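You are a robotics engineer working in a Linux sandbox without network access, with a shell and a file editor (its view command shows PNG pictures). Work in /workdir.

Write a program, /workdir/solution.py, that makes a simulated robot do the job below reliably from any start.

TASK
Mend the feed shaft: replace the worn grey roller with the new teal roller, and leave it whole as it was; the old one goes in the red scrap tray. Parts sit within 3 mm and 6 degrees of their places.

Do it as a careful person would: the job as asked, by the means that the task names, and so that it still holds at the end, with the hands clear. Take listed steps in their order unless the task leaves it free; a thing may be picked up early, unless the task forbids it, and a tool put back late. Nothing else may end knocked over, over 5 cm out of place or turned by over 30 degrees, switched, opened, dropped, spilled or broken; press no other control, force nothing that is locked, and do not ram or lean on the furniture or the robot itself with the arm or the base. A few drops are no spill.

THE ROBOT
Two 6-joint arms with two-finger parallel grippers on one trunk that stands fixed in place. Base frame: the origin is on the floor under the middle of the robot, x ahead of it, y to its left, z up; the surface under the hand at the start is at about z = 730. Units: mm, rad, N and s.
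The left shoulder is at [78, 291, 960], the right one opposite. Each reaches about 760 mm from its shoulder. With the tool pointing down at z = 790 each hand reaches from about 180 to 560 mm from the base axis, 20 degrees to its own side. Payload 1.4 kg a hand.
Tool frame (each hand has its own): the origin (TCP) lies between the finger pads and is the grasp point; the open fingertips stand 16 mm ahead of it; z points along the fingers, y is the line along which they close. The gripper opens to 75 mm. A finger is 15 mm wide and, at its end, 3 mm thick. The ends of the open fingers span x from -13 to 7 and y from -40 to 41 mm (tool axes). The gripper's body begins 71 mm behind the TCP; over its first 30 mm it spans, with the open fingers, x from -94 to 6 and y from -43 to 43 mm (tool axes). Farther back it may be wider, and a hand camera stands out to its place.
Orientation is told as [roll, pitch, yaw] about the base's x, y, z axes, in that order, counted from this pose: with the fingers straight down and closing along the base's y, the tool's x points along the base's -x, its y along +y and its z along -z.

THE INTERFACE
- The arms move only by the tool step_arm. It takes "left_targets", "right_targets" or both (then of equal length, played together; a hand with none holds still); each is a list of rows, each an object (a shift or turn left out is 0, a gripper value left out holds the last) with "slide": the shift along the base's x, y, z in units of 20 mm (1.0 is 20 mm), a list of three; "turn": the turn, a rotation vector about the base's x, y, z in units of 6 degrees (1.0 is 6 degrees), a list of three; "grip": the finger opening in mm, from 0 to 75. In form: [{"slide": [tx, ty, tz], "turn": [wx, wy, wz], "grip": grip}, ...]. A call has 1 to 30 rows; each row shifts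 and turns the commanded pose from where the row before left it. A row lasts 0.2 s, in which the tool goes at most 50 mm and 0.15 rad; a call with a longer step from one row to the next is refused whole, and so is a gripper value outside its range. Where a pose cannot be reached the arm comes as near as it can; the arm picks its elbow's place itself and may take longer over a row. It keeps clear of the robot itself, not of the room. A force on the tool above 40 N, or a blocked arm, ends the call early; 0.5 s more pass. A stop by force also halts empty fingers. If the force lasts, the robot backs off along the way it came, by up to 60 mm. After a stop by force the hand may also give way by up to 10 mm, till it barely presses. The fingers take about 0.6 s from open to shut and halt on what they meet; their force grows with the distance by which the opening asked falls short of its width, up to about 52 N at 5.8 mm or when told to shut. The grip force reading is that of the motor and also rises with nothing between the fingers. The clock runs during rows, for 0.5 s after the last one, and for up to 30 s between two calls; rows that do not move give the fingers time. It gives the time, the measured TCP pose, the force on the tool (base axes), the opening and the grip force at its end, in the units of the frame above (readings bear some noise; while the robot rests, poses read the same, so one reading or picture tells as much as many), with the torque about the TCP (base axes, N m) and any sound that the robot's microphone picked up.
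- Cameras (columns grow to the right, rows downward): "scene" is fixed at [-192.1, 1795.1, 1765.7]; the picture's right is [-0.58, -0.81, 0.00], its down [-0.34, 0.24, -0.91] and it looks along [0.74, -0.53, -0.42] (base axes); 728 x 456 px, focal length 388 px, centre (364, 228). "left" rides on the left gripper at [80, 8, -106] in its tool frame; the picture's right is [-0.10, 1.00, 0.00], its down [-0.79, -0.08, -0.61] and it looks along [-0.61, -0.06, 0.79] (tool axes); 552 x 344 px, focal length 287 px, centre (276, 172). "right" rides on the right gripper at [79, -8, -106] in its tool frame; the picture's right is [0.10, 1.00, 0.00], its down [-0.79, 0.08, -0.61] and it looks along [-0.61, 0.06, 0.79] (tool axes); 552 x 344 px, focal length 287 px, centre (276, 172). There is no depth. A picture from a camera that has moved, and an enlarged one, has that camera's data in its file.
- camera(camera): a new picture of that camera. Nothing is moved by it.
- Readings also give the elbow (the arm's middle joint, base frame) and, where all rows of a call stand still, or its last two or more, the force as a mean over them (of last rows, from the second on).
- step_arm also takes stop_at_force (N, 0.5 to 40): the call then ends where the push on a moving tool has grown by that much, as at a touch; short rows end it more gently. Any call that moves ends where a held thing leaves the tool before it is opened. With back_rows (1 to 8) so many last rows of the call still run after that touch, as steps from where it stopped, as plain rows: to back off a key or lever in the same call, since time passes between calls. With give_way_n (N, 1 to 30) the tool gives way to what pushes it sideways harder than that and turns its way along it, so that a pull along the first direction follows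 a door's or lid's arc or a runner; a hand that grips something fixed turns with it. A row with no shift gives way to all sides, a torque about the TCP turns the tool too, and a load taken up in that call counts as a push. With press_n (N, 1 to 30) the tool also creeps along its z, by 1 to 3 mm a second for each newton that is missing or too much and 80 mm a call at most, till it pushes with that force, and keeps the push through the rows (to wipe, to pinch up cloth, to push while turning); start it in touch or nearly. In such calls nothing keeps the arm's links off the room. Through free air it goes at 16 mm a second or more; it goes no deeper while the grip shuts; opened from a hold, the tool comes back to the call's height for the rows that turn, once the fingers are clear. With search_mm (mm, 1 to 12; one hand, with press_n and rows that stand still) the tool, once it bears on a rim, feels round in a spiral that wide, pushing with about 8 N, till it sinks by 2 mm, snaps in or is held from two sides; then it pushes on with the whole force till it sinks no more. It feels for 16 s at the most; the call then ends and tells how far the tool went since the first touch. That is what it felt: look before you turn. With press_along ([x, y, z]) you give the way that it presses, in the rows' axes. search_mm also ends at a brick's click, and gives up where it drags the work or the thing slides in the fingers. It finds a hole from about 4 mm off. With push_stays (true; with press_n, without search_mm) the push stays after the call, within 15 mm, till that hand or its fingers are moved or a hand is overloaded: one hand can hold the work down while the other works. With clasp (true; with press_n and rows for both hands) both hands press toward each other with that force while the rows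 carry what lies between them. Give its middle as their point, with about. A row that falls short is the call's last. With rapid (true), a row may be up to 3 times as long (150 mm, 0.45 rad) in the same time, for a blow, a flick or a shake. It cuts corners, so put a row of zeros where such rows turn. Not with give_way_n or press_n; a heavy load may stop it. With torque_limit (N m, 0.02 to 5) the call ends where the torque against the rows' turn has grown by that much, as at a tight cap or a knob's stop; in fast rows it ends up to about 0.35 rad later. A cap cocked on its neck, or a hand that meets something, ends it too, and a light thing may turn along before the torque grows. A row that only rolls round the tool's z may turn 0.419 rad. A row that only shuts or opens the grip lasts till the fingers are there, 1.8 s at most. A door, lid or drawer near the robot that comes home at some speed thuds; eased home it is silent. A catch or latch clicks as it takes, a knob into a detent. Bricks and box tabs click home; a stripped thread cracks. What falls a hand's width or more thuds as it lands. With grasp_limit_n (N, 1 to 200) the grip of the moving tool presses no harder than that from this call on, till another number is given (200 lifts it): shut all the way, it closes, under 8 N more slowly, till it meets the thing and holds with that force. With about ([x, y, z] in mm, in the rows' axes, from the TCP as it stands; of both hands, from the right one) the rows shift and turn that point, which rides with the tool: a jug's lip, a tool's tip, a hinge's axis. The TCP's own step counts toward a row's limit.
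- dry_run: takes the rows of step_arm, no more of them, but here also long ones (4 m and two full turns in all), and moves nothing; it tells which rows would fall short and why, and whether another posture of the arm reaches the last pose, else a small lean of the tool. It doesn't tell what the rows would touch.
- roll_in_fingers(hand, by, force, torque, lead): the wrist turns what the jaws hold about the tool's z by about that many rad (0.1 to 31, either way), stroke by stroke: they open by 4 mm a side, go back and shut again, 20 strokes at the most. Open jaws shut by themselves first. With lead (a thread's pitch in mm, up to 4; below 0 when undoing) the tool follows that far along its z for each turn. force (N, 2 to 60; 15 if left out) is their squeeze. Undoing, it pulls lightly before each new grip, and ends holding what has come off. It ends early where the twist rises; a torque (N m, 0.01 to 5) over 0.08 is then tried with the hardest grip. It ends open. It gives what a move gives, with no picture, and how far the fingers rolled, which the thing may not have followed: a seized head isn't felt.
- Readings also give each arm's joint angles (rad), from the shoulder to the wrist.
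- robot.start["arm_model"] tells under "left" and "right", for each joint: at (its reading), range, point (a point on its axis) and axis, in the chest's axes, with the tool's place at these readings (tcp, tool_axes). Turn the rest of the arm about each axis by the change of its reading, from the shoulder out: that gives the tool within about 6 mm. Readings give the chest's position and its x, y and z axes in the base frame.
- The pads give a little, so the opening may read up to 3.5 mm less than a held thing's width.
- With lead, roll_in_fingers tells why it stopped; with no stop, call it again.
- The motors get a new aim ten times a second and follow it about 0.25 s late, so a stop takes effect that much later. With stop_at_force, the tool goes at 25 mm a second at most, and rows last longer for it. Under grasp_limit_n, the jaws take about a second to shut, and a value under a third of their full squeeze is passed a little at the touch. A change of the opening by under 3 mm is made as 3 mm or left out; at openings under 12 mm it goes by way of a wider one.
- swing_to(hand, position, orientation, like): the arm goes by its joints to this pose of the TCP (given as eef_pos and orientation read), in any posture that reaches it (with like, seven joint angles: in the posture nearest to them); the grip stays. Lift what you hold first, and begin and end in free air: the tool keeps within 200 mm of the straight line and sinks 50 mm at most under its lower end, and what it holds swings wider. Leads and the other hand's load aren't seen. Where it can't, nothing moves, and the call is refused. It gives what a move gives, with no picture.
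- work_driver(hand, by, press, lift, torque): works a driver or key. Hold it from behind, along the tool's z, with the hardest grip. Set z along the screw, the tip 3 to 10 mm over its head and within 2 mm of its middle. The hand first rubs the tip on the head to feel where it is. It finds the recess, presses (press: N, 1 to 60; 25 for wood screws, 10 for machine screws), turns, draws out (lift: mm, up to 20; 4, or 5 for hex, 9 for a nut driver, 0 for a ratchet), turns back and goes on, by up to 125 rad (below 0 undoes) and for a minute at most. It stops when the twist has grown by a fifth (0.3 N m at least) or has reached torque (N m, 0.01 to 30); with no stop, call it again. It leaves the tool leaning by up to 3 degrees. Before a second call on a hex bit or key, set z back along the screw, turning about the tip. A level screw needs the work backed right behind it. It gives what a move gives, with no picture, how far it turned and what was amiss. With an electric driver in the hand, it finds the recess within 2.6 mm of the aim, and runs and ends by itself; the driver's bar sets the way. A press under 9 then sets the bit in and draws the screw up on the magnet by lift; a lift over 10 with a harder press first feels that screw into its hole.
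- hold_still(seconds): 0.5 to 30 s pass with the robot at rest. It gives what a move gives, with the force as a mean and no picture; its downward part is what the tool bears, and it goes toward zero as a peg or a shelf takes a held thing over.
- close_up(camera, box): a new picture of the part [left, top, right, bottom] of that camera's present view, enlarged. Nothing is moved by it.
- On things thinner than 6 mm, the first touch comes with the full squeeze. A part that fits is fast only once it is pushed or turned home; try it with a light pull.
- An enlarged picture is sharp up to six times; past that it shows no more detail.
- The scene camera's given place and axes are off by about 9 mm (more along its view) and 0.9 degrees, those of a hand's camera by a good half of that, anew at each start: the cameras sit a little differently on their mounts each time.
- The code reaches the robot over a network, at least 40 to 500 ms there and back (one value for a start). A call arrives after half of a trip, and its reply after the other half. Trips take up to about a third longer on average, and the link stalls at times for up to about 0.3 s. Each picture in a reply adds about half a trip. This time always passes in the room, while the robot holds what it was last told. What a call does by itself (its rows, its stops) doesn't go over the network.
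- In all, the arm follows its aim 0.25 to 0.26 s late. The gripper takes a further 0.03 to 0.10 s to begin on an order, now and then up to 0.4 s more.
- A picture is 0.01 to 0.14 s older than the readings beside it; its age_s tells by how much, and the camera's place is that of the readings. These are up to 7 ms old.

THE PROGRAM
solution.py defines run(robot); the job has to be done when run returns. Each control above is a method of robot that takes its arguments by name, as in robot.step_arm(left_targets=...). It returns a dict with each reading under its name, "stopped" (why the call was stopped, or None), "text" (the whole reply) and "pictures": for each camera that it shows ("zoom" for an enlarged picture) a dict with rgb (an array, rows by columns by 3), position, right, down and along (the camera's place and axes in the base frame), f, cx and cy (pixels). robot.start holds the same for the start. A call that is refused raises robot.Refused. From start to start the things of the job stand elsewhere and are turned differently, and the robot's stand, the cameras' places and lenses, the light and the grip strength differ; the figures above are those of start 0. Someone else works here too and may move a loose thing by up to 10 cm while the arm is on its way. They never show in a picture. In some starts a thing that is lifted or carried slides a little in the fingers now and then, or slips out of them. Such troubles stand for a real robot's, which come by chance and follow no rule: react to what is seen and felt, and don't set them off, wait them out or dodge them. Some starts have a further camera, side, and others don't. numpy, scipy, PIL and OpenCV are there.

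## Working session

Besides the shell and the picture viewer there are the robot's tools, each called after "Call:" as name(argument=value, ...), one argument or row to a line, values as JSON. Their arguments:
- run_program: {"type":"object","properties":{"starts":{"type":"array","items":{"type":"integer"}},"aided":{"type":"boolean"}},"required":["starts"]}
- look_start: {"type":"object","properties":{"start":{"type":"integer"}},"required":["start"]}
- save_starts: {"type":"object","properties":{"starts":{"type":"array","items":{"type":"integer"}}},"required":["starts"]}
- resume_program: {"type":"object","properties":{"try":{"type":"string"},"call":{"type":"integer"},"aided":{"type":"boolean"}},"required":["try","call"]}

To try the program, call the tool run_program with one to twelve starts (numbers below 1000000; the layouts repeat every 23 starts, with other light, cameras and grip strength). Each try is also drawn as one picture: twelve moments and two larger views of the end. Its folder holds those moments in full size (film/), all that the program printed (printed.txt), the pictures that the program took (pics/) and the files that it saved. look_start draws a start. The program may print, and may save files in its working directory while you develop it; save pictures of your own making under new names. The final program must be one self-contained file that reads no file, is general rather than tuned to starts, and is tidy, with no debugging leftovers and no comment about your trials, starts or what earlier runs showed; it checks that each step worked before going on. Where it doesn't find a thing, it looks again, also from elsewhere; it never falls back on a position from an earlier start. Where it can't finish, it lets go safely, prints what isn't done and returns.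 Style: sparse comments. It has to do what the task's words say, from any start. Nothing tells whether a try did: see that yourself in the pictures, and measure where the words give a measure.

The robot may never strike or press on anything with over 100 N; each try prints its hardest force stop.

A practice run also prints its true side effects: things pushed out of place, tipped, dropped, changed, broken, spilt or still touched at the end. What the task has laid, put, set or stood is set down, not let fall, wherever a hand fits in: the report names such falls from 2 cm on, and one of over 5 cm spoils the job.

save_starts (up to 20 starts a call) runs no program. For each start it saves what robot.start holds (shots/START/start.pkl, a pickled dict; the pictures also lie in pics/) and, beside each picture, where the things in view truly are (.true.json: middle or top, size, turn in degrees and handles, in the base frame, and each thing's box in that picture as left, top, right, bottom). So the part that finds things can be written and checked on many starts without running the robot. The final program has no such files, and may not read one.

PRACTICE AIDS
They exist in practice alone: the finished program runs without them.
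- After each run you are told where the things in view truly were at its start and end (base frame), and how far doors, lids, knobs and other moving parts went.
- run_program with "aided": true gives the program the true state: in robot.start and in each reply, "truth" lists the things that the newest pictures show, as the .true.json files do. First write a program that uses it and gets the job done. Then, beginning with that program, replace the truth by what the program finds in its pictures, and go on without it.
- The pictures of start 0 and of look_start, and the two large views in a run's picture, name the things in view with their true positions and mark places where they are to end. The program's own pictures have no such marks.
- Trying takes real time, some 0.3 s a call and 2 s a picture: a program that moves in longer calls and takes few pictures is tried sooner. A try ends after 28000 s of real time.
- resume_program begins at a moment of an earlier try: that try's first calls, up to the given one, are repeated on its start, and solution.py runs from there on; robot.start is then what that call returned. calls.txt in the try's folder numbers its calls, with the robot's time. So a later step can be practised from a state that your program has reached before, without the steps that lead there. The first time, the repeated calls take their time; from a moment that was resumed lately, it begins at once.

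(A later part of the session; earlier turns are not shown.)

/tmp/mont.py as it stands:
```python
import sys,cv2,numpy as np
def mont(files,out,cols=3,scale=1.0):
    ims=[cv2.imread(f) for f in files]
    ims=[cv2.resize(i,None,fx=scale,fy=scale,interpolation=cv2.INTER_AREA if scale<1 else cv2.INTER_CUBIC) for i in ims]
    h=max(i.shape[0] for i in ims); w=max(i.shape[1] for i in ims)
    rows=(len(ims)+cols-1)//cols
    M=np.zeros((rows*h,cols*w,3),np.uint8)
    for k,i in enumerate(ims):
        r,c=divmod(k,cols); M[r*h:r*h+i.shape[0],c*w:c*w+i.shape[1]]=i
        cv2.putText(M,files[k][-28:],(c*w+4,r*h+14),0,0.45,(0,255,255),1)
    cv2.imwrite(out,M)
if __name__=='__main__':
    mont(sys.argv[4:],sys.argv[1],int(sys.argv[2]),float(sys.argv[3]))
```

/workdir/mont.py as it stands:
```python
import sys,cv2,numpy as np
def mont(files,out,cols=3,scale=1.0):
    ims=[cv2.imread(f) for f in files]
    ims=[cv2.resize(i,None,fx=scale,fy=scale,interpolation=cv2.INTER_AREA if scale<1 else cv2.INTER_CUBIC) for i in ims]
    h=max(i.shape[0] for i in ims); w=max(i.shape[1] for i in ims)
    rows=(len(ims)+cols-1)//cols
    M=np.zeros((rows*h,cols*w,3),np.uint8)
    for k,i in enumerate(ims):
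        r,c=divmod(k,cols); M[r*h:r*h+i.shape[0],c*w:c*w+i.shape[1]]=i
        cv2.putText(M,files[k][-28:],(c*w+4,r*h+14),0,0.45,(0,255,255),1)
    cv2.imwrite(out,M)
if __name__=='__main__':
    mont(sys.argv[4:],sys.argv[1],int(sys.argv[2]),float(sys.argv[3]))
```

Call:
run_program(
  starts=[0],
  aided=true,
)

```text
start 0: the program ran to its end; ended at 13 s after 15 calls; force stops 0; side effects: none; picture: runs/002_start0/film.png
truly, at the start (base frame, mm): feed shaft stand middle [500.0, 103.0, 792.0], turned -129.0 degrees; new teal roller middle [428.0, -133.0, 754.0], turned -110.0 degrees; shaft spacer middle [500.0, 103.0, 798.0], turned -129.0 degrees; feed roller middle [500.0, 103.0, 819.0], turned -129.0 degrees; drive gear middle [500.0, 103.0, 839.0], turned -129.0 degrees; retaining cap middle [500.0, 103.0, 854.0], turned -129.0 degrees; worn grey roller middle [503.0, 101.0, 775.0], turned -129.0 degrees; scrap top [490.0, 319.0, 734.0], turned -73.0 degrees; roller board middle [407.0, -167.0, 734.0], turned -85.0 degrees; red scrap tray middle [490.0, 319.0, 746.0], turned -73.0 degrees
truly, at the end (base frame, mm): feed shaft stand middle [500.0, 103.0, 792.0], turned -129.0 degrees; bronze bush middle [500.0, 103.0, 755.0], turned -129.0 degrees; new teal roller middle [428.0, -133.0, 754.0], turned -110.0 degrees; shaft spacer middle [500.0, 103.0, 798.0], turned -129.0 degrees; feed roller middle [500.0, 103.0, 819.0], turned -129.0 degrees; drive gear middle [500.0, 103.0, 839.0], turned -129.0 degrees; retaining cap middle [500.0, 103.0, 854.0], turned -129.0 degrees; worn grey roller middle [503.0, 101.0, 775.0], turned -129.0 degrees; scrap top [490.0, 319.0, 734.0], turned -73.0 degrees; roller board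 middle [407.0, -167.0, 734.0], turned -85.0 degrees; feed shaft leaflet middle [722.0, 88.0, 863.0], turned -94.0 degrees; red scrap tray middle [490.0, 319.0, 746.0], turned -73.0 degrees
dict_keys(['feed shaft stand', 'new teal roller', 'shaft spacer', 'feed roller', 'drive gear', 'retaining cap', 'worn grey roller', 'scrap', 'roller board', 'red scrap tray'])
left [np.float64(380.0), np.float64(103.0), 960] [0, -0.7, 0] -> [379.3, 103.5, 960.4] [-0.002, -0.689, 0.002] None [] 2.0
time_s: 2.0
left_eef_pos: [379.3, 103.5, 960.4]
left_orientation: [-0.002, -0.689, 0.002]
left_ft_force: [2.2, -1.6, 0.9]
left_wrist_torque: [0.04, 0.03, -0.01]
left_finger_gap: 75.0
left_finger_force: 0.0
left_joint angles: [0.672, 0.028, 0.0, 1.963, 0.576, 1.977, 0.552]
left_elbow: [80.9, 283.0, 1224.0]
right_eef_pos: [266.5, -59.7, 996.4]
right_orientation: [0.007, 0.0, 0.003]
right_ft_force: [0.2, 0.3, -0.6]
right_wrist_torque: [0.0, 0.0, 0.0]
right_finger_gap: 75.0
right_finger_force: 0.0
right_joint angles: [0.763, 0.288, 0.0, 1.431, 1.419, 1.566, 0.759]
right_elbow: [128.9, -235.0, 1213.0]
left joints allow a turn about the tool's z of: [0.0, -1.396]
chest position: [-0.0, -0.1, 960.1]
chest axes: [[1.0, 0.0, 0.0], [0.0, 1.0, 0.0], [0.0, 0.0, 1.0]]
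2.00 times; it has an f, cx and cy of its own {'position': array([250.9, 111.2, 991.5]), 'right': array([0.0754, 0.9953, 0.0609]), 'down': array([ 0.2174, -0.0759,  0.9731]), 'along': array([ 0.9731, -0.0601, -0.2222]), 'f': 574.8, 'cx': 276.0, 'cy': 344.0, 'age_s': 0.029} (344, 552, 3)
left [np.float64(380.0), np.float64(103.0), 960] [0, -1.0, 0] -> [380.2, 102.6, 958.3] [-0.002, -1.0, 0.004] None [] 3.8
left [np.float64(400.0), np.float64(103.0), 850] [0, -0.6, 0] -> [400.3, 104.7, 852.5] [0.005, -0.616, -0.008] None [] 5.8
left [np.float64(420.0), np.float64(103.0), 820] [0, -0.6, 0] -> [418.5, 102.3, 820.0] [0.0, -0.596, 0.005] None [] 6.9
left [np.float64(420.0), np.float64(103.0), 900] [0, 0, 0] -> [422.3, 102.9, 897.4] [0.0, -0.007, 0.005] None [] 9.0
left [np.float64(500.0), np.float64(103.0), 900] [0, 0, 0] -> [473.9, 102.3, 901.0] [-0.002, -0.009, 0.002] None [] 10.2
right [408.0, -133.0, 820] [0, 0, 0] -> [406.6, -133.6, 820.4] [0.0, 0.0, -0.003] None [] 12.5
```

```bash
cd /workdir; ls -R runs/002_start0; cat runs/002_start0/calls.txt; python3 mont.py v/a.png 3 1 runs/002_start0/pics/*zoom*.png
```

```text
runs/002_start0:
calls.txt
film
film.png
pics
printed.txt
solution.py

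runs/002_start0/film:
00_0s.png
01_0s.png
02_6s.png
03_6s.png
04_6s.png
05_6s.png
06_13s.png
07_13s.png
08_13s.png
09_13s.png
10_13s.png
11_13s.png

runs/002_start0/pics:
000_left.json
000_left.png
000_right.json
000_right.png
000_scene.json
000_scene.png
002_zoom.json
002_zoom.png
004_zoom.json
004_zoom.png
005_zoom.json
005_zoom.png
008_zoom.json
008_zoom.png
010_zoom.json
010_zoom.png
013_zoom.json
013_zoom.png
016_zoom.json
016_zoom.png
017_zoom.json
017_zoom.png
1 2.0 s step_arm
2 2.3 s close_up
3 3.8 s step_arm
4 4.0 s close_up
5 4.1 s close_up
6 5.8 s step_arm
7 5.9 s close_up
8 6.9 s step_arm
9 7.0 s close_up
10 9.0 s step_arm
11 10.2 s step_arm
12 10.3 s close_up
13 12.5 s step_arm
14 12.7 s close_up
15 12.8 s close_up
```

View /workdir/v/a.png

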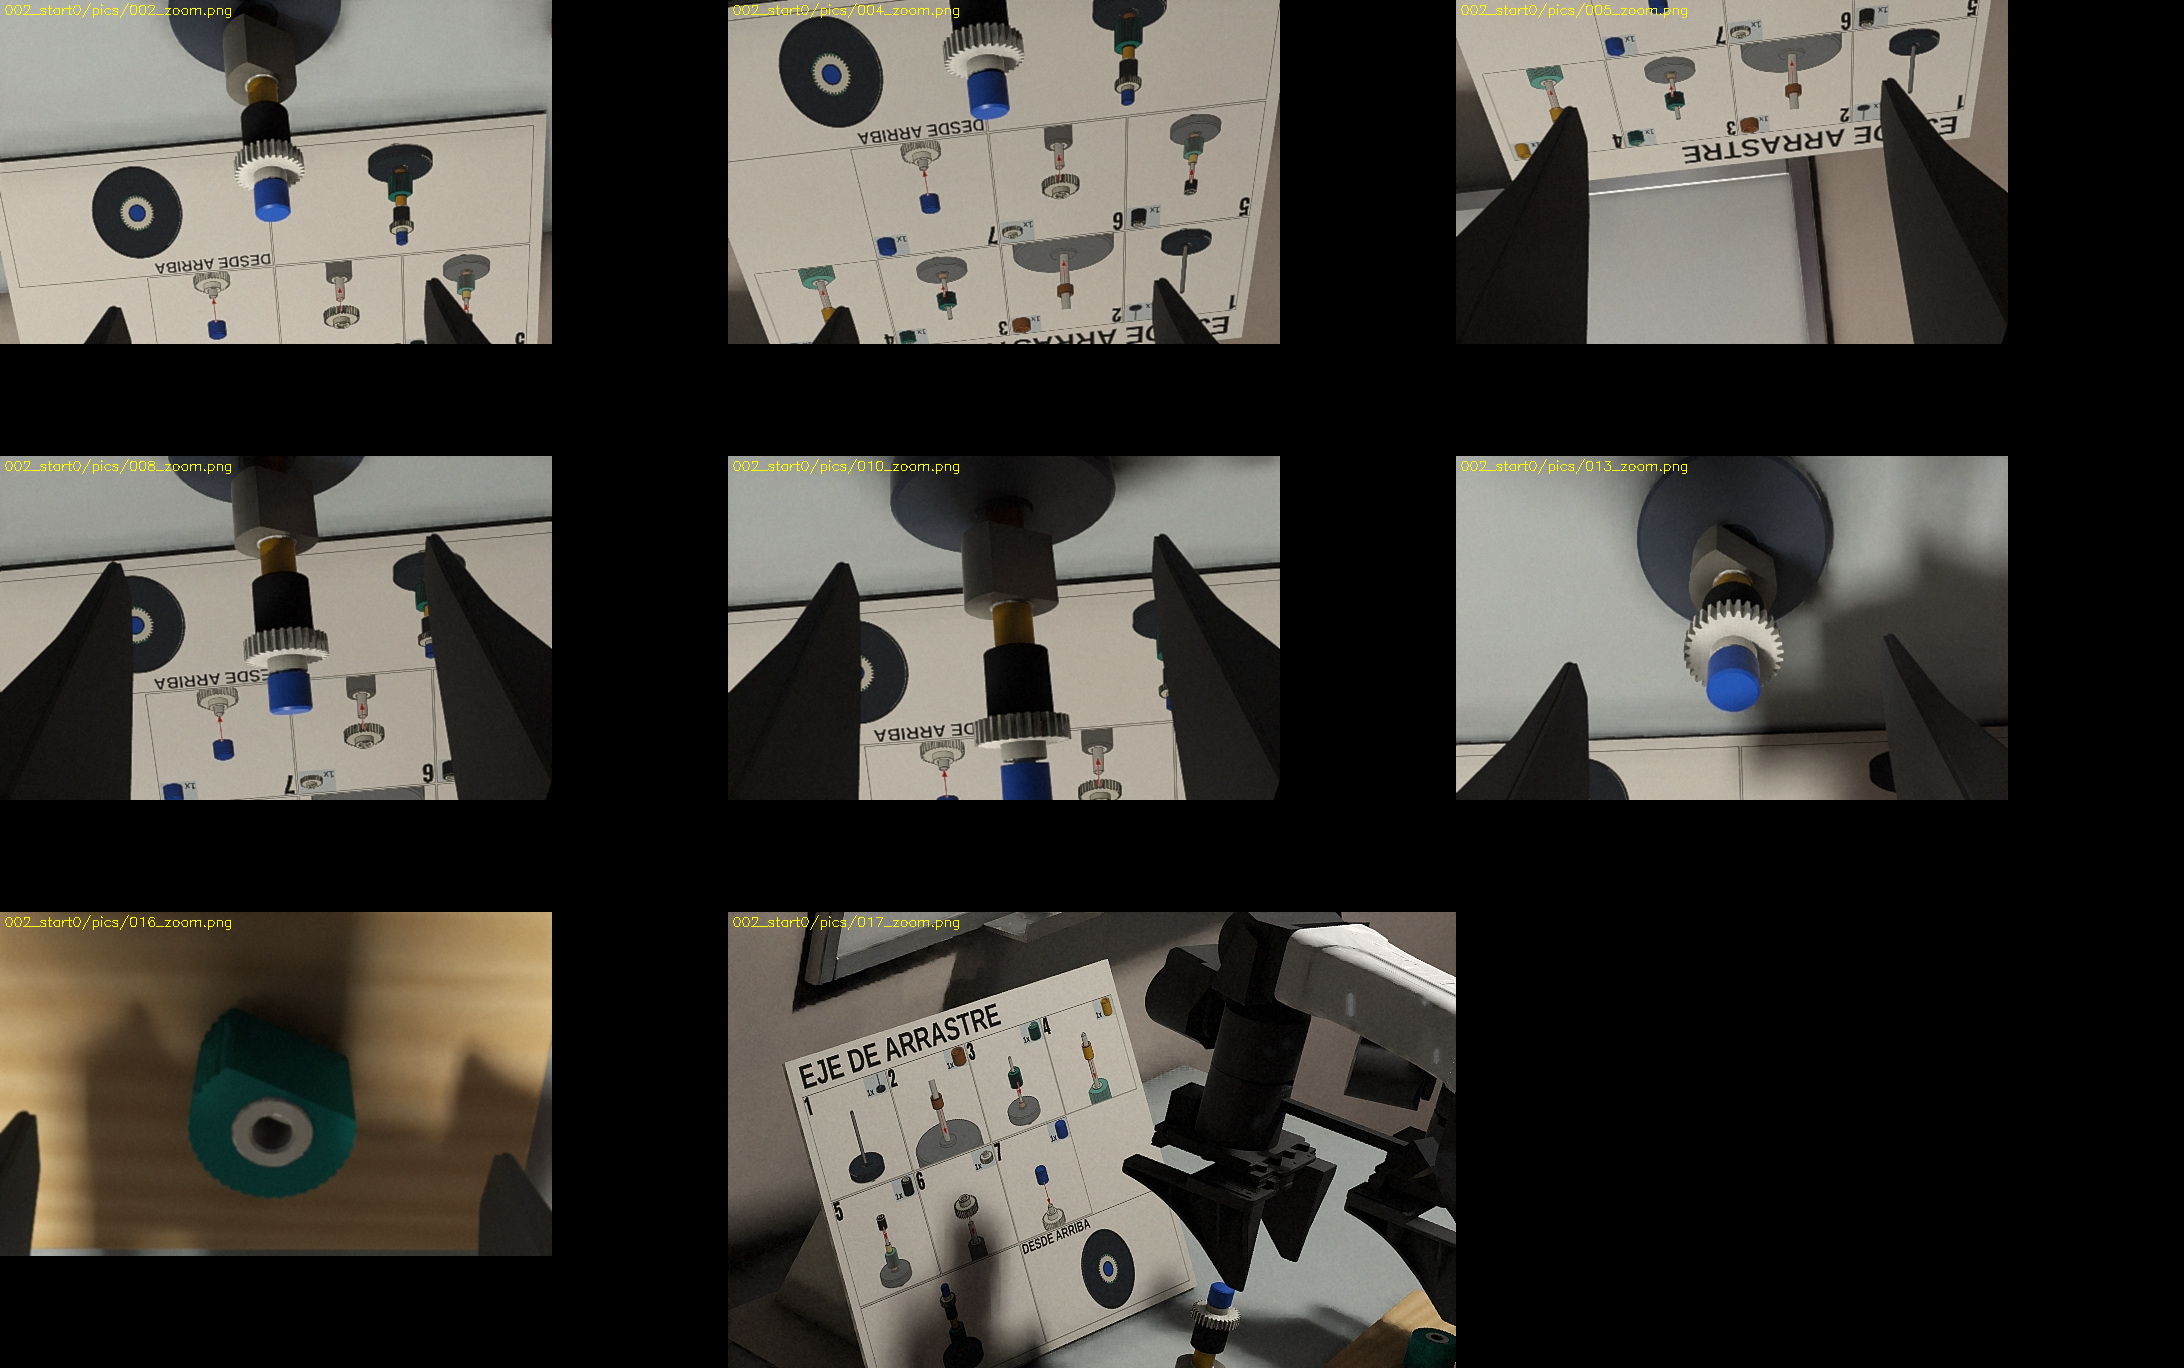

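```bash
cd /workdir; cat > kin.py <<'E'
import numpy as np, pickle
from scipy.spatial.transform import Rotation as Ro
from scipy.optimize import least_squares
R0=np.diag([-1.,1,-1])
def rot(o): return Ro.from_euler('xyz',o).as_matrix()@R0
class Arm:
    def __init__(s,m,chest=(0,0,960)):
        s.at=np.array(m['at']); s.rng=np.array(m['range']); s.pt=np.array(m['point'])+chest; s.ax=np.array(m['axis'])
        s.tcp=np.array(m['tcp'])+chest; s.R=np.array(m['tool_axes']).T
        s.idx=[0,1,3,4,5,6]
    def fk(s,q):
        R=np.eye(3); t=np.zeros(3)
        for i in s.idx:
            a=s.ax[i]/np.linalg.norm(s.ax[i]); Ri=Ro.from_rotvec(a*(q[i]-s.at[i])).as_matrix()
            t=t+R@(s.pt[i]-Ri@s.pt[i]); R=R@Ri
        return R@s.tcp+t,R@s.R
    def ik(s,p,R,q0=None):
        q=np.array(s.at if q0 is None else q0,float)
        def f(x):
            q[s.idx]=x; a,b=s.fk(q)
            return np.r_[a-p,200*Ro.from_matrix(b@R.T).as_rotvec()]
        lo,hi=s.rng[s.idx].T
        r=least_squares(f,np.clip(q[s.idx],lo+1e-3,hi-1e-3),bounds=(lo,hi),max_nfev=60)
        q[s.idx]=r.x
        return q,np.linalg.norm(r.fun)
E
cat > /tmp/r.py <<'E'
import sys; sys.path.insert(0,'/workdir')
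from kin import *
d=pickle.load(open('shots/0/start.pkl','rb'))
A=Arm(d['arm_model']['left'])
print(A.fk([0.672, 0.028, 0.0, 1.963, 0.576, 1.977, 0.552]))
# radial reach by pitch and height
for pit in [0,10,20,30,40]:
    for z in [740,780,850,890,920]:
        ok=[]
        q=None
        for r in range(200,760,10):
            q,e=A.ik(np.array([60+r,300,z]),rot([0,-np.radians(pit),0]),q)
            if e<0.5: ok.append(r)
        print(pit,z,ok[0],ok[-1])
import json,glob
for s in range(20):
    th={}
    for f in sorted(glob.glob(f'shots/{s}/pics/*.true.json')):
        for t in json.load(open(f))['things']: th[t['name']]=t
    o=[]
    for n in ['feed shaft stand','new teal roller','red scrap tray']:
        c=th[n]['centre']; o.append('%s L%.0f R%.0f'%(n[:8],np.hypot(c[0]-60,c[1]-300),np.hypot(c[0]-60,c[1]+300)))
    print(s,o,th['new teal roller']['tilt'], th['new teal roller'].keys() if s==5 else '')
E
python3 /tmp/r.py
```

```text
(array([379.05586299, 103.07615761, 960.36325773]), array([[-7.71053523e-01, -6.79338187e-04,  6.36798064e-01],
       [-2.13862252e-03,  1.00001191e+00, -1.51828102e-03],
       [-6.36790508e-01, -2.54611505e-03, -7.71037567e-01]]))
0 740 200 490
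0 780 200 480
0 850 200 470
0 890 200 450
0 920 200 440
10 740 200 530
10 780 200 530
10 850 200 510
10 890 200 500
10 920 200 490
20 740 200 570
20 780 200 570
20 850 200 560
20 890 200 540
20 920 200 530
30 740 200 610
30 780 200 610
30 850 200 600
30 890 200 590
30 920 200 580
40 740 230 650
40 780 220 650
40 850 200 640
40 890 200 630
40 920 200 620
0 ['feed sha L482 R597', 'new teal L568 R404', 'red scra L430 R754'] 0 
1 ['feed sha L505 R528', 'new teal L708 R433', 'red scra L473 R676'] 0 
2 ['feed sha L509 R431', 'new teal L646 R596', 'red scra L312 R470'] 0 
3 ['feed sha L562 R458', 'new teal L697 R375', 'red scra L500 R668'] 0 
4 ['feed sha L416 R649', 'new teal L571 R418', 'red scra L436 R791'] 0 
5 ['feed sha L460 R555', 'new teal L729 R541', 'red scra L453 R742'] 30 dict_keys(['name', 'centre', 'size', 'yaw', 'tilt', 'foot_top_z', 'box'])
6 ['feed sha L501 R595', 'new teal L607 R340', 'red scra L380 R697'] 0 
7 ['feed sha L522 R592', 'new teal L644 R395', 'red scra L393 R701'] 0 
8 ['feed sha L495 R538', 'new teal L683 R375', 'red scra L495 R701'] 0 
9 ['feed sha L449 R528', 'new teal L721 R611', 'red scra L266 R550'] 0 
10 ['feed sha L529 R626', 'new teal L704 R475', 'red scra L442 R698'] 0 
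11 ['feed sha L503 R504', 'new teal L650 R342', 'red scra L367 R563'] 0 
12 ['feed sha L558 R469', 'new teal L754 R486', 'red scra L440 R589'] 42 
13 ['feed sha L454 R517', 'new teal L724 R583', 'red scra L264 R513'] 0 
14 ['feed sha L440 R609', 'new teal L468 R436', 'red scra L364 R732'] 0 
15 ['feed sha L424 R640', 'new teal L552 R443', 'red scra L464 R798'] 0 
16 ['feed sha L514 R505', 'new teal L670 R372', 'red scra L419 R612'] 0 
17 ['feed sha L481 R554', 'new teal L634 R338', 'red scra L421 R699'] 0 
18 ['feed sha L458 R502', 'new teal L583 R363', 'red scra L579 R699'] 0 
19 ['feed sha L461 R583', 'new teal L592 R477', 'red scra L520 R811'] 0 
```

Call:
save_starts(
  starts=[28,35,23],
)

```text
shots/28: start.pkl, pics/000_scene.true.json, pics/000_right.true.json, pics/000_left.true.json, pics/000_side.true.json
shots/35: start.pkl, pics/000_scene.true.json, pics/000_right.true.json, pics/000_left.true.json, pics/000_side.true.json
shots/23: start.pkl, pics/000_scene.true.json, pics/000_right.true.json, pics/000_left.true.json, pics/000_side.true.json
```

```bash
cd /workdir; cat > /tmp/r.py <<'E'
import json,glob,pickle
for s in [5,28,12,35,0,23]:
    th={}
    for f in sorted(glob.glob(f'shots/{s}/pics/*.true.json')):
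        for t in json.load(open(f))['things']: th[t['name']]=t
    print(s,th['new teal roller'],th['feed shaft stand']['centre'],th['feed shaft stand']['yaw'])
    d=pickle.load(open(f'shots/{s}/start.pkl','rb'))
    print({k:(round(v['f']),v['position'],v['rgb'].shape) for k,v in d['pictures'].items()})
E
python3 /tmp/r.py; python3 mont.py v/a.png 3 0.8 shots/{1,2,3,4,28,35}/pics/000_side.png shots/{1,2,5}/pics/000_scene.png
```

```text
5 {'name': 'new teal roller', 'centre': [591.0, -199.0, 752.0], 'size': [36.0, 28.0, 30.0], 'yaw': 153.0, 'tilt': 30, 'foot_top_z': [728.0, 776.0], 'box': [584, 248, 593, 255]} [464.0, 80.0, 792.0] -99.0
{'scene': (456, array([-408. , 2019.1, 1708. ]), (456, 728, 3)), 'right': (287, array([ 189.2,  -55.4, 1103. ]), (344, 552, 3)), 'left': (287, array([ 210.6,  173.1, 1101.9]), (344, 552, 3))}
28 {'name': 'new teal roller', 'centre': [591.0, -199.0, 752.0], 'size': [36.0, 28.0, 30.0], 'yaw': 153.0, 'tilt': 30, 'foot_top_z': [728.0, 776.0], 'box': [556, 312, 565, 320]} [464.0, 80.0, 792.0] -99.0
{'scene': (398, array([-265.3, 1693. , 1660.3]), (456, 728, 3)), 'right': (287, array([ 189.9,  -51.2, 1103.2]), (344, 552, 3)), 'left': (287, array([ 203.8,  182.5, 1126.9]), (344, 552, 3)), 'side': (418, array([-158.1, 1551.2, 2284.3]), (512, 688, 3))}
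12 {'name': 'new teal roller', 'centre': [545.0, -277.0, 752.0], 'size': [36.0, 28.0, 30.0], 'yaw': -154.0, 'tilt': 42, 'foot_top_z': [727.0, 777.0], 'box': [468, 209, 474, 221]} [472.0, -76.0, 792.0] -124.0
{'scene': (311, array([  28.6,    5.2, 1480.2]), (456, 728, 3)), 'right': (287, array([ 202.9, -186.2, 1136.4]), (344, 552, 3)), 'left': (287, array([ 181.2,   89.3, 1133.6]), (344, 552, 3))}
35 {'name': 'new teal roller', 'centre': [545.0, -277.0, 752.0], 'size': [36.0, 28.0, 30.0], 'yaw': -154.0, 'tilt': 42, 'foot_top_z': [727.0, 777.0], 'box': [535, 245, 543, 254]} [472.0, -76.0, 792.0] -124.0
{'scene': (353, array([  27.7,  -16. , 1480.8]), (456, 728, 3)), 'right': (287, array([ 210.8, -173.7, 1102.7]), (344, 552, 3)), 'left': (287, array([ 187.4,   71.4, 1101.5]), (344, 552, 3)), 'side': (439, array([ 415.5, 1802.2, 2267.4]), (512, 688, 3))}
0 {'name': 'new teal roller', 'centre': [428.0, -133.0, 754.0], 'size': [36.0, 28.0, 30.0], 'yaw': -110.0, 'tilt': 0, 'foot_top_z': [739.0, 769.0], 'box': [602, 264, 612, 272]} [500.0, 103.0, 792.0] -129.0
{'scene': (388, array([-192.1, 1795.1, 1765.7]), (456, 728, 3)), 'right': (287, array([ 187.2,  -68.9, 1103. ]), (344, 552, 3)), 'left': (287, array([ 208.9,  177.7, 1101.9]), (344, 552, 3))}
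23 {'name': 'new teal roller', 'centre': [428.0, -133.0, 754.0], 'size': [36.0, 28.0, 30.0], 'yaw': -110.0, 'tilt': 0, 'foot_top_z': [739.0, 769.0]} [500.0, 103.0, 792.0] -129.0
{'scene': (295, array([  30.9,    9.4, 1482.9]), (456, 728, 3)), 'right': (287, array([ 192.7,  -35.9, 1103.1]), (344, 552, 3)), 'left': (287, array([ 226.1,  258.3, 1102. ]), (344, 552, 3)), 'side': (688, array([  554.7, -6428.7,  1837.7]), (512, 688, 3))}
```

View /workdir/v/a.png

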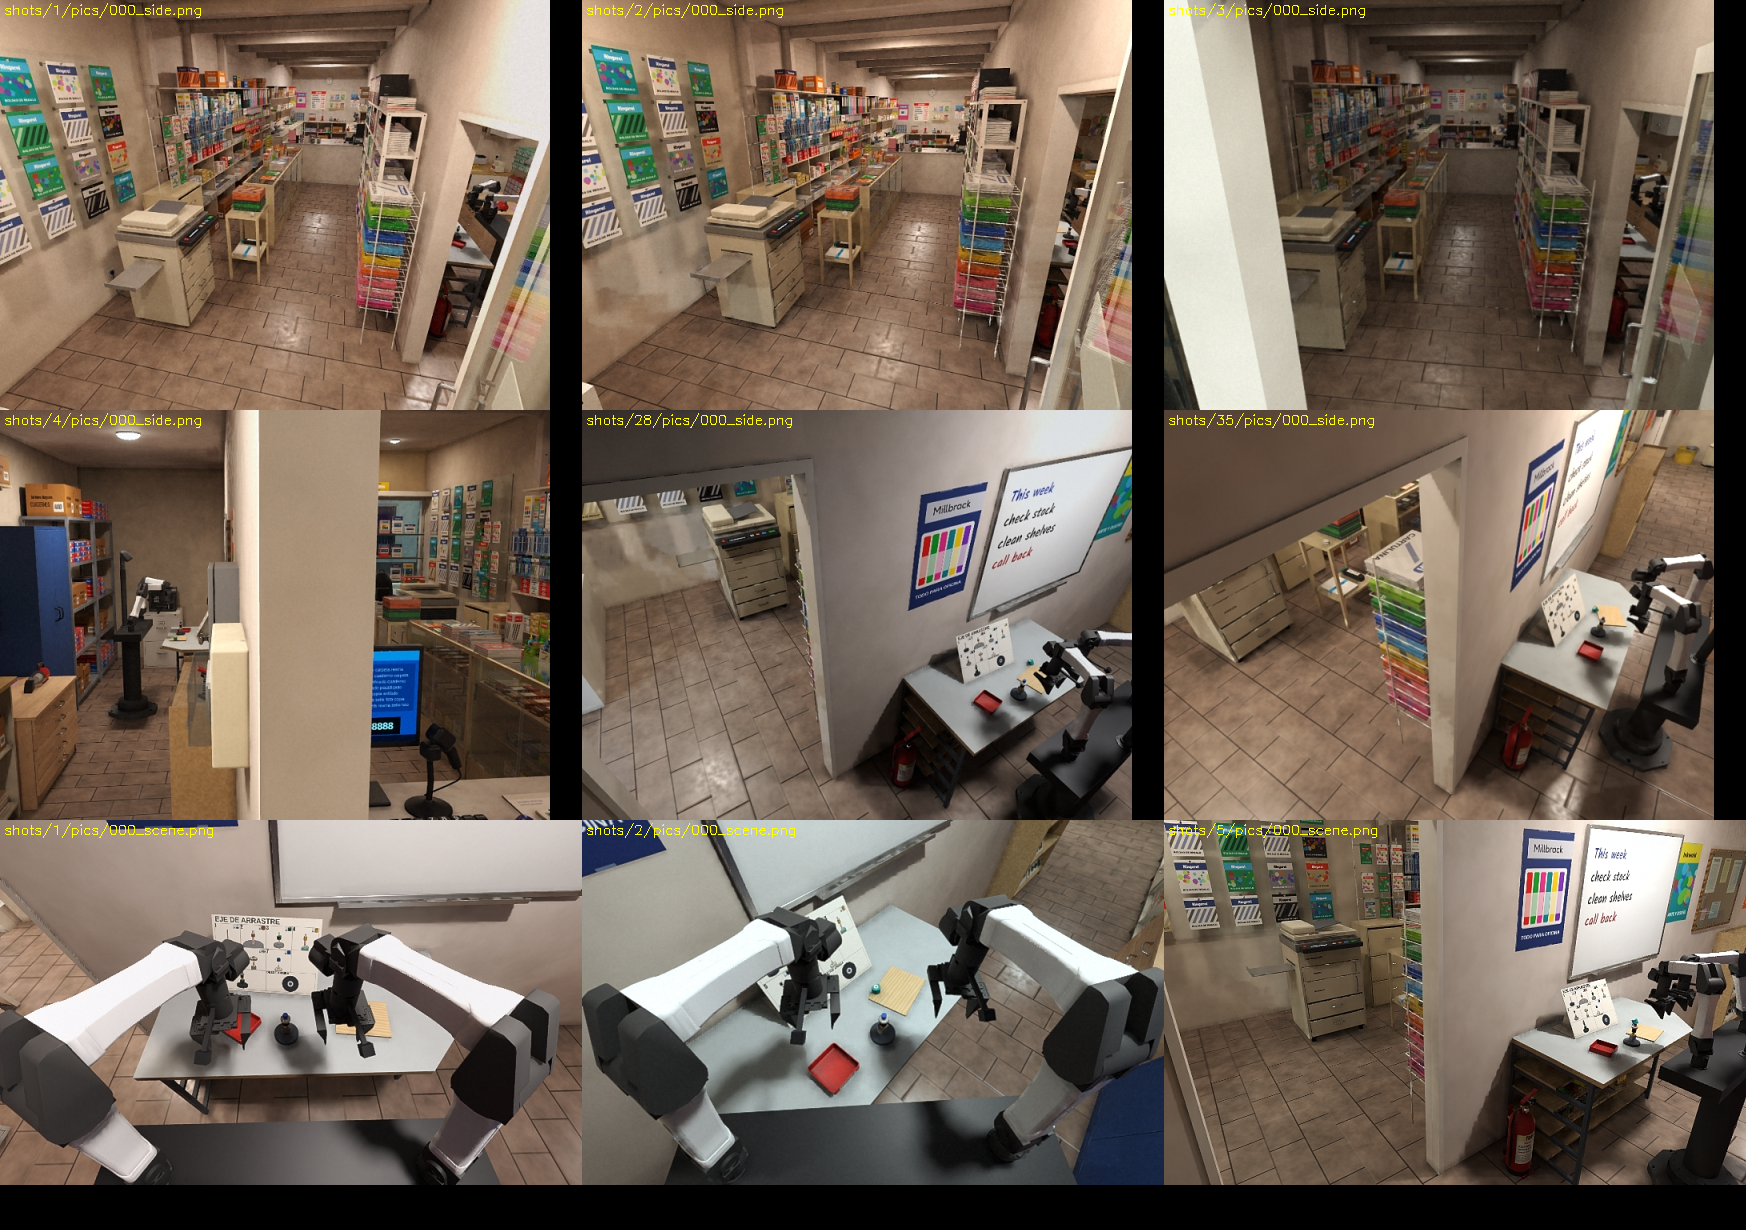

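```bash
cd /workdir; cat > explib.py <<'E'
import numpy as np, cv2, pickle
from scipy.spatial.transform import Rotation as Ro
np.set_printoptions(precision=2,suppress=True,linewidth=200)
R0=np.diag([-1.,1,-1])
def rot(o): return Ro.from_euler('xyz',o).as_matrix()@R0
SH={'left':np.array([60,300.]),'right':np.array([60,-300.])}
def az(h,p): d=np.array(p[:2])-SH[h]; return np.arctan2(d[1],d[0])
class X:
    def __init__(s,robot):
        s.robot=robot; s.r=robot.start; s.log=[]
        s.cmd={h:[np.array(s.r[h+'_eef_pos']),rot(s.r[h+'_orientation'])] for h in SH}
    def pose(s,h): return np.array(s.r[h+'_eef_pos']),rot(s.r[h+'_orientation'])
    def show(s,h,tag=''):
        r=s.r
        print(tag,h,'t',r['time_s'],'cmd',s.cmd[h][0],'at',r[h+'_eef_pos'],r[h+'_orientation'],'F',r[h+'_ft_force'],'gap',r[h+'_finger_gap'],r[h+'_finger_force'],r['stopped'] or '')
        ex=[l for l in r['text'].split('\n') if not l.startswith(('left_','right_','time_s','chest'))]
        if ex: print('     ',ex)
    def step(s,h,d=(0,0,0),w=(0,0,0),grip=None,n=None,tail=0,tag='',**kw):
        d=np.array(d,float); w=np.array(w,float)
        if n is None: n=int(max(np.linalg.norm(d)/30,np.linalg.norm(w)/0.1))+1
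        row={'slide':list(d/n/20),'turn':list(w/n/np.radians(6))}
        if grip is not None: row['grip']=grip
        s.r=s.robot.step_arm(**{h+'_targets':[row]*n+[{}]*tail},**kw)
        s.cmd[h]=[s.cmd[h][0]+d,Ro.from_rotvec(w).as_matrix()@s.cmd[h][1]]
        s.show(h,tag)
    def move(s,h,p,o,**kw):
        p0,Ra=s.pose(h); Rb=rot(o) if np.ndim(o)==1 else o
        s.step(h,np.array(p)-p0,Ro.from_matrix(Rb@Ra.T).as_rotvec(),**kw)
    def pic(s,h,box=None,tag=''):
        r=s.robot.camera(camera=h) if box is None else s.robot.close_up(camera=h,box=[int(b) for b in box])
        p=r['pictures'][h if box is None else 'zoom']
        s.log.append(dict(tag=tag,h=h,box=box,pic=p,read={k:v for k,v in s.r.items() if k not in('pictures',)}))
        return p
    def save(s): pickle.dump(s.log,open('log.pkl','wb'))
def zb(u,v,k): return [u-276/k,v-172/k,u+276/k,v+172/k]
E
cat > exp.py <<'E'
def run(robot):
    x=X(robot); T={t['name']:t for t in robot.start['truth']}
    st=np.array(T['feed shaft stand']['centre']); h='left'; a=az(h,st); u=np.array([np.cos(a),np.sin(a),0])
    o=[0,-0.5,a]
    x.move(h,np.r_[st[:2],890],o)
    x.pic(h); x.pic(h,zb(276,120,3))
    x.step(h,tag='zero'); x.step(h,tag='zero')
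    for ax in range(3):
        for sg in (1,-1):
            for k in range(6):
                x.step(h,np.eye(3)[ax]*sg*0.7,tag='ax%d %d'%(ax,sg))
            x.pic(h,zb(276,120,3))
    for k in range(4): x.move(h,np.r_[st[:2],890],o,tag='corr')
    x.save()
E
cat explib.py exp.py > solution.py
```

```text
(no output)
```

Call:
run_program(
  starts=[0],
  aided=true,
)

```text
start 0: the program ran to its end; ended at 37 s after 51 calls; force stops 0; side effects: none; picture: runs/004_start0/film.png
truly, at the start (base frame, mm): feed shaft stand middle [500.0, 103.0, 792.0], turned -129.0 degrees; new teal roller middle [428.0, -133.0, 754.0], turned -110.0 degrees; shaft spacer middle [500.0, 103.0, 798.0], turned -129.0 degrees; feed roller middle [500.0, 103.0, 819.0], turned -129.0 degrees; drive gear middle [500.0, 103.0, 839.0], turned -129.0 degrees; retaining cap middle [500.0, 103.0, 854.0], turned -129.0 degrees; worn grey roller middle [503.0, 101.0, 775.0], turned -129.0 degrees; scrap top [490.0, 319.0, 734.0], turned -73.0 degrees; roller board middle [407.0, -167.0, 734.0], turned -85.0 degrees; red scrap tray middle [490.0, 319.0, 746.0], turned -73.0 degrees
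truly, at the end (base frame, mm): feed shaft stand middle [500.0, 103.0, 792.0], turned -129.0 degrees; new teal roller middle [428.0, -133.0, 754.0], turned -110.0 degrees; shaft spacer middle [500.0, 103.0, 798.0], turned -129.0 degrees; feed roller middle [500.0, 103.0, 819.0], turned -129.0 degrees; drive gear middle [500.0, 103.0, 839.0], turned -129.0 degrees; retaining cap middle [500.0, 103.0, 854.0], turned -129.0 degrees; worn grey roller middle [503.0, 101.0, 775.0], turned -129.0 degrees; scrap top [490.0, 319.0, 734.0], turned -73.0 degrees; feed shaft leaflet middle [722.0, 88.0, 863.0], turned -94.0 degrees; red scrap tray middle [490.0, 319.0, 746.0], turned -73.0 degrees; roller board middle [407.0, -167.0, 734.0], turned -85.0 degrees
504, -0.421] F [-1.0, 0.6, -2.6] gap 75.0 0.0 
      ["left joints allow a turn about the tool's z of: [2.094, -2.094]"]
ax2 1 left t 28.1 cmd [500.  103.  893.5] at [500.9, 103.2, 891.8] [0.002, -0.504, -0.421] F [-1.6, 1.5, -0.9] gap 75.0 0.0 
      ["left joints allow a turn about the tool's z of: [2.094, -2.094]"]
ax2 1 left t 28.9 cmd [500.  103.  894.2] at [501.8, 103.3, 893.5] [0.002, -0.506, -0.42] F [-1.6, 0.8, -0.6] gap 75.0 0.1 
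      ["left joints allow a turn about the tool's z of: [2.094, -2.094]"]
ax2 -1 left t 29.9 cmd [500.  103.  893.5] at [501.6, 103.5, 893.2] [0.002, -0.504, -0.421] F [1.3, -0.7, 2.4] gap 75.0 0.0 
      ["left joints allow a turn about the tool's z of: [2.094, -2.094]"]
ax2 -1 left t 30.7 cmd [500.  103.  892.8] at [501.6, 103.5, 893.2] [0.002, -0.504, -0.421] F [1.1, 0.0, 0.2] gap 75.0 0.2 
      ["left joints allow a turn about the tool's z of: [2.094, -2.094]"]
ax2 -1 left t 31.5 cmd [500.  103.  892.1] at [500.4, 103.7, 891.6] [0.002, -0.501, -0.421] F [-2.3, 0.6, -0.6] gap 75.0 0.0 
      ["left joints allow a turn about the tool's z of: [2.094, -2.094]"]
ax2 -1 left t 32.3 cmd [500.  103.  891.4] at [500.0, 104.1, 890.8] [0.002, -0.499, -0.421] F [0.4, -1.5, 0.7] gap 75.0 0.2 
      ["left joints allow a turn about the tool's z of: [2.094, -2.094]"]
ax2 -1 left t 33.1 cmd [500.  103.  890.7] at [499.7, 103.5, 890.6] [0.002, -0.501, -0.421] F [1.2, -1.3, 0.9] gap 75.0 0.1 
      ["left joints allow a turn about the tool's z of: [2.094, -2.094]"]
ax2 -1 left t 33.9 cmd [500. 103. 890.] at [499.7, 103.5, 890.5] [0.002, -0.499, -0.421] F [1.0, 0.0, 0.4] gap 75.0 0.0 
      ["left joints allow a turn about the tool's z of: [2.094, -2.094]"]
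corr left t 34.9 cmd [500.3 102.5 889.5] at [499.8, 103.6, 890.4] [0.002, -0.501, -0.421] F [-0.4, 0.2, 1.4] gap 75.0 0.0 
      ["left joints allow a turn about the tool's z of: [2.094, -2.094]"]
corr left t 35.6 cmd [500.5 101.9 889.1] at [499.8, 103.6, 890.3] [0.002, -0.501, -0.421] F [-0.7, -0.1, 0.8] gap 75.0 0.0 
      ["left joints allow a turn about the tool's z of: [2.094, -2.094]"]
corr left t 36.4 cmd [500.7 101.3 888.8] at [500.6, 102.5, 888.4] [-0.003, -0.499, -0.421] F [-3.7, 1.7, 0.5] gap 75.0 0.1 
      ["left joints allow a turn about the tool's z of: [2.094, -2.094]"]
corr left t 37.3 cmd [500.1 101.8 890.4] at [500.2, 102.0, 889.1] [-0.002, -0.499, -0.423] F [-0.7, 0.6, -0.9] gap 75.0 0.0 
      ["left joints allow a turn about the tool's z of: [2.094, -2.094]"]
```

```bash
cd /workdir; grep -v joints runs/004_start0/printed.txt | cut -c1-130 | head -32; ls runs/004_start0; sed -i "s/'time_s','chest'))/'time_s','chest','left joints','right joints'))/" explib.py
```

```text
 left t 2.4 cmd [500. 103. 890.] at [498.6, 104.9, 891.7] [0.002, -0.492, -0.417] F [-5.0, 2.0, -0.8] gap 75.0 0.0 
zero left t 3.5 cmd [500. 103. 890.] at [499.1, 105.1, 891.4] [0.002, -0.492, -0.417] F [-3.4, 1.2, 0.3] gap 75.0 0.0 
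zero left t 4.3 cmd [500. 103. 890.] at [499.2, 105.1, 891.5] [0.002, -0.492, -0.417] F [-3.5, 1.5, 0.9] gap 75.0 0.0 
ax0 1 left t 5.1 cmd [500.7 103.  890. ] at [499.3, 104.7, 890.7] [0.002, -0.492, -0.417] F [-4.1, 1.6, -0.5] gap 75.0 0.1 
ax0 1 left t 5.9 cmd [501.4 103.  890. ] at [500.1, 104.5, 891.2] [0.002, -0.494, -0.419] F [-3.9, 1.3, -1.1] gap 75.0 0.1 
ax0 1 left t 6.7 cmd [502.1 103.  890. ] at [501.5, 103.9, 891.3] [0.002, -0.496, -0.419] F [-5.1, 2.2, -0.4] gap 75.0 0.1 
ax0 1 left t 7.5 cmd [502.8 103.  890. ] at [502.9, 102.7, 891.1] [0.002, -0.498, -0.419] F [-4.4, 0.9, 0.0] gap 75.0 0.0 
ax0 1 left t 8.3 cmd [503.5 103.  890. ] at [502.9, 102.7, 891.1] [0.002, -0.498, -0.419] F [-3.7, 0.4, -0.4] gap 75.0 0.0 
ax0 1 left t 9.1 cmd [504.2 103.  890. ] at [504.3, 103.2, 891.0] [0.002, -0.499, -0.419] F [-4.4, 3.1, -0.1] gap 75.0 0.0 
ax0 -1 left t 10.1 cmd [503.5 103.  890. ] at [504.1, 103.6, 890.9] [0.002, -0.498, -0.417] F [2.1, -1.0, -0.4] gap 75.0 0.0 
ax0 -1 left t 10.8 cmd [502.8 103.  890. ] at [502.8, 103.7, 890.0] [0.002, -0.494, -0.419] F [2.8, -0.7, 0.5] gap 75.0 0.1 
ax0 -1 left t 11.7 cmd [502.1 103.  890. ] at [502.7, 103.7, 889.9] [0.002, -0.494, -0.419] F [3.1, 0.0, 1.3] gap 75.0 0.1 
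ax0 -1 left t 12.5 cmd [501.4 103.  890. ] at [501.7, 104.0, 888.4] [0.003, -0.496, -0.419] F [6.1, -2.7, 0.0] gap 75.0 0.1 
ax0 -1 left t 13.3 cmd [500.7 103.  890. ] at [500.7, 104.1, 888.8] [0.002, -0.496, -0.419] F [6.0, -1.7, 0.0] gap 75.0 0.1 
ax0 -1 left t 14.1 cmd [500. 103. 890.] at [499.1, 104.0, 887.7] [0.002, -0.496, -0.421] F [3.7, -1.4, 0.9] gap 75.0 0.0 
ax1 1 left t 15.0 cmd [500.  103.7 890. ] at [499.1, 104.0, 887.7] [0.002, -0.494, -0.421] F [4.0, -1.7, 0.8] gap 75.0 0.1 
ax1 1 left t 15.8 cmd [500.  104.4 890. ] at [499.4, 105.0, 887.9] [0.002, -0.495, -0.419] F [4.3, -1.4, 0.2] gap 75.0 0.0 
ax1 1 left t 16.7 cmd [500.  105.1 890. ] at [499.4, 105.0, 887.9] [0.002, -0.495, -0.419] F [3.2, -1.3, -0.1] gap 75.0 0.0 
ax1 1 left t 17.5 cmd [500.  105.8 890. ] at [499.3, 106.2, 888.4] [0.002, -0.496, -0.417] F [3.6, -2.1, 0.2] gap 75.0 0.0 
ax1 1 left t 18.3 cmd [500.  106.5 890. ] at [499.5, 106.8, 887.9] [0.002, -0.496, -0.415] F [3.9, -1.7, -0.7] gap 75.0 0.0 
ax1 1 left t 19.1 cmd [500.  107.2 890. ] at [500.0, 107.6, 888.3] [0.002, -0.496, -0.414] F [0.5, -1.2, 0.6] gap 75.0 0.1 
ax1 -1 left t 20.0 cmd [500.  106.5 890. ] at [500.1, 107.6, 888.3] [0.002, -0.496, -0.414] F [1.6, -0.3, -0.7] gap 75.0 0.1 
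ax1 -1 left t 20.8 cmd [500.  105.8 890. ] at [499.2, 106.4, 888.2] [0.002, -0.497, -0.417] F [3.3, -1.4, 0.5] gap 75.0 0.1 
ax1 -1 left t 21.6 cmd [500.  105.1 890. ] at [500.0, 105.4, 888.9] [0.002, -0.499, -0.419] F [-1.5, 1.3, -1.2] gap 75.0 0.0 
ax1 -1 left t 22.4 cmd [500.  104.4 890. ] at [499.8, 104.9, 889.0] [0.002, -0.499, -0.419] F [-1.1, 0.6, -0.6] gap 75.0 0.1 
ax1 -1 left t 23.2 cmd [500.  103.7 890. ] at [499.5, 104.1, 889.3] [0.002, -0.499, -0.421] F [-1.2, 1.1, -1.2] gap 75.0 0.1 
ax1 -1 left t 24.0 cmd [500. 103. 890.] at [499.6, 104.1, 889.4] [0.002, -0.499, -0.421] F [-1.5, 1.2, -0.3] gap 75.0 0.1 
ax2 1 left t 24.9 cmd [500.  103.  890.7] at [499.6, 104.1, 889.5] [0.002, -0.501, -0.421] F [-2.0, 1.6, -0.9] gap 75.0 0.2 
ax2 1 left t 25.7 cmd [500.  103.  891.4] at [500.2, 103.3, 890.2] [0.002, -0.503, -0.421] F [-1.4, 0.6, -0.9] gap 75.0 0.1 
ax2 1 left t 26.5 cmd [500.  103.  892.1] at [500.2, 103.2, 890.3] [0.002, -0.503, -0.422] F [-1.2, 1.5, 0.0] gap 75.0 0.0 
ax2 1 left t 27.3 cmd [500.  103.  892.8] at [500.8, 103.3, 891.7] [0.002, -0.504, -0.421] F [-1.0, 0.6, -2.6] gap 75.0 0.0 
ax2 1 left t 28.1 cmd [500.  103.  893.5] at [500.9, 103.2, 891.8] [0.002, -0.504, -0.421] F [-1.6, 1.5, -0.9] gap 75.0 0.0 
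calls.txt
film
film.png
log.pkl
pics
printed.txt
solution.py
```

```bash
cd /workdir; ls runs/004_start0/pics; python3 mont.py v/a.png 2 1.3 runs/004_start0/pics/00[1-3]*.png
```

```text
000_left.json
000_left.png
000_right.json
000_right.png
000_scene.json
000_scene.png
002_left.json
002_left.png
003_zoom.json
003_zoom.png
013_zoom.json
013_zoom.png
021_zoom.json
021_zoom.png
029_zoom.json
029_zoom.png
037_zoom.json
037_zoom.png
045_zoom.json
045_zoom.png
053_zoom.json
053_zoom.png
```

View /workdir/v/a.png

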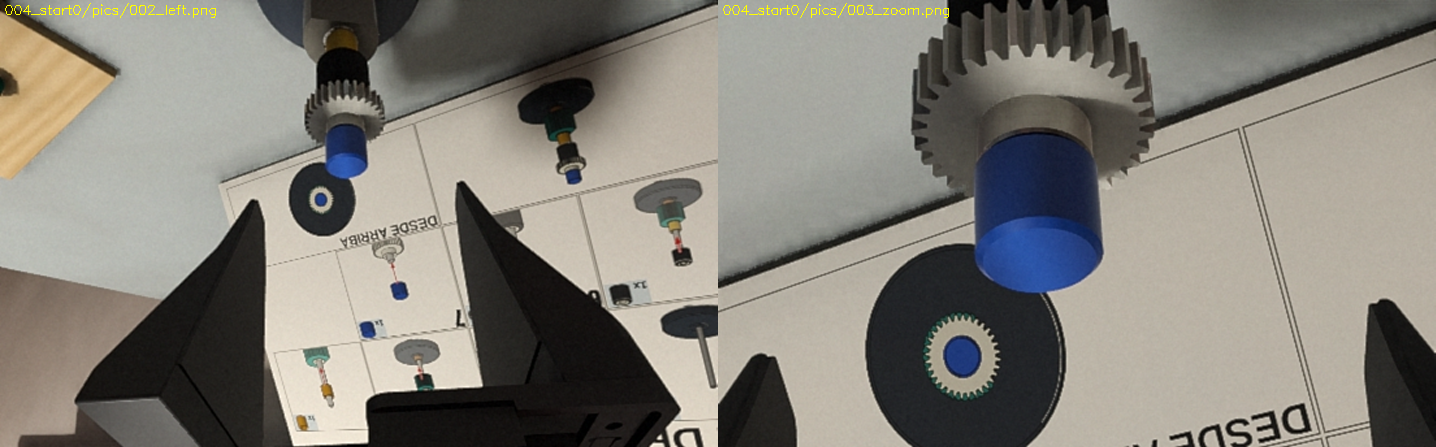

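```bash
cd /workdir; cat > /tmp/r.py <<'E'
import pickle,numpy as np,cv2
np.set_printoptions(precision=2,suppress=True,linewidth=200)
L=pickle.load(open('runs/004_start0/log.pkl','rb'))
def proj(p,X):
    d=np.array(X)-p['position']; return np.array([p['cx']+p['f']*(d@p['right'])/(d@p['along']),p['cy']+p['f']*(d@p['down'])/(d@p['along'])]),d@p['along']
for l in L[:2]:
    p=l['pic']; print(p['f'],p['cx'],p['cy'])
    print('cap',proj(p,[500,103,861]),proj(p,[500,103,790]), 'tcp',proj(p,l['read']['left_eef_pos']))
print(L[0]['read']['truth'][:3] if 'truth' in L[0]['read'] else None)
E
python3 /tmp/r.py
```

```text
287.4 276.0 172.0
cap (array([270.07, 115.04]), np.float64(146.20471999999998)) (array([265.48,  18.33]), np.float64(175.22241999999997)) tcp (array([274.79, 167.81]), np.float64(131.72145999999998))
859.6 276.0 329.0
cap (array([257.42, 158.26]), np.float64(146.28539999999998)) (array([ 243.75, -130.82]), np.float64(175.28889999999998)) tcp (array([271.45, 315.98]), np.float64(131.80843))
[{'name': 'feed shaft stand', 'centre': [500.0, 103.0, 792.0], 'size': [90.0, 90.0, 124.0], 'yaw': -129.0, 'tilt': 0, 'foot_top_z': [730.0, 854.0]}, {'name': 'new teal roller', 'centre': [428.0, -133.0, 754.0], 'size': [36.0, 28.0, 30.0], 'yaw': -110.0, 'tilt': 0, 'foot_top_z': [739.0, 769.0]}, {'name': 'shaft spacer', 'centre': [500.0, 103.0, 798.0], 'size': [15.0, 14.0, 16.0], 'yaw': -129.0, 'tilt': 0, 'foot_top_z': [790.0, 806.0]}]
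```

```bash
cd /workdir; cat > exp.py <<'E'
def run(robot):
    x=X(robot); T={t['name']:t for t in robot.start['truth']}
    st=np.array(T['feed shaft stand']['centre']); h='left'; a=az(h,st); u=np.array([np.cos(a),np.sin(a),0])
    o=[0,-0.5,a]
    x.move(h,np.r_[st[:2],890],o,grip=45)
    p=x.pic(h)
    off=7.6*p['down']+1*p['along']-1.5*p['right']; print(off)
    ar=az('right',st); ur=np.array([np.cos(ar),np.sin(ar),0])
    ar2=ar+0.3; ur=np.array([np.cos(ar2),np.sin(ar2),0])
    x.move('right',np.r_[st[:2],900]-ur*110,[0,-0.8,ar2])
    x.pic('right')
    tgt=np.r_[st[:2],861]+off
    x.move(h,tgt,o); x.move(h,tgt,o)
    x.pic(h,zb(276,160,3)); x.pic('right',zb(276,140,2))
    x.save()
E
cat explib.py exp.py > solution.py
```

```text
(no output)
```

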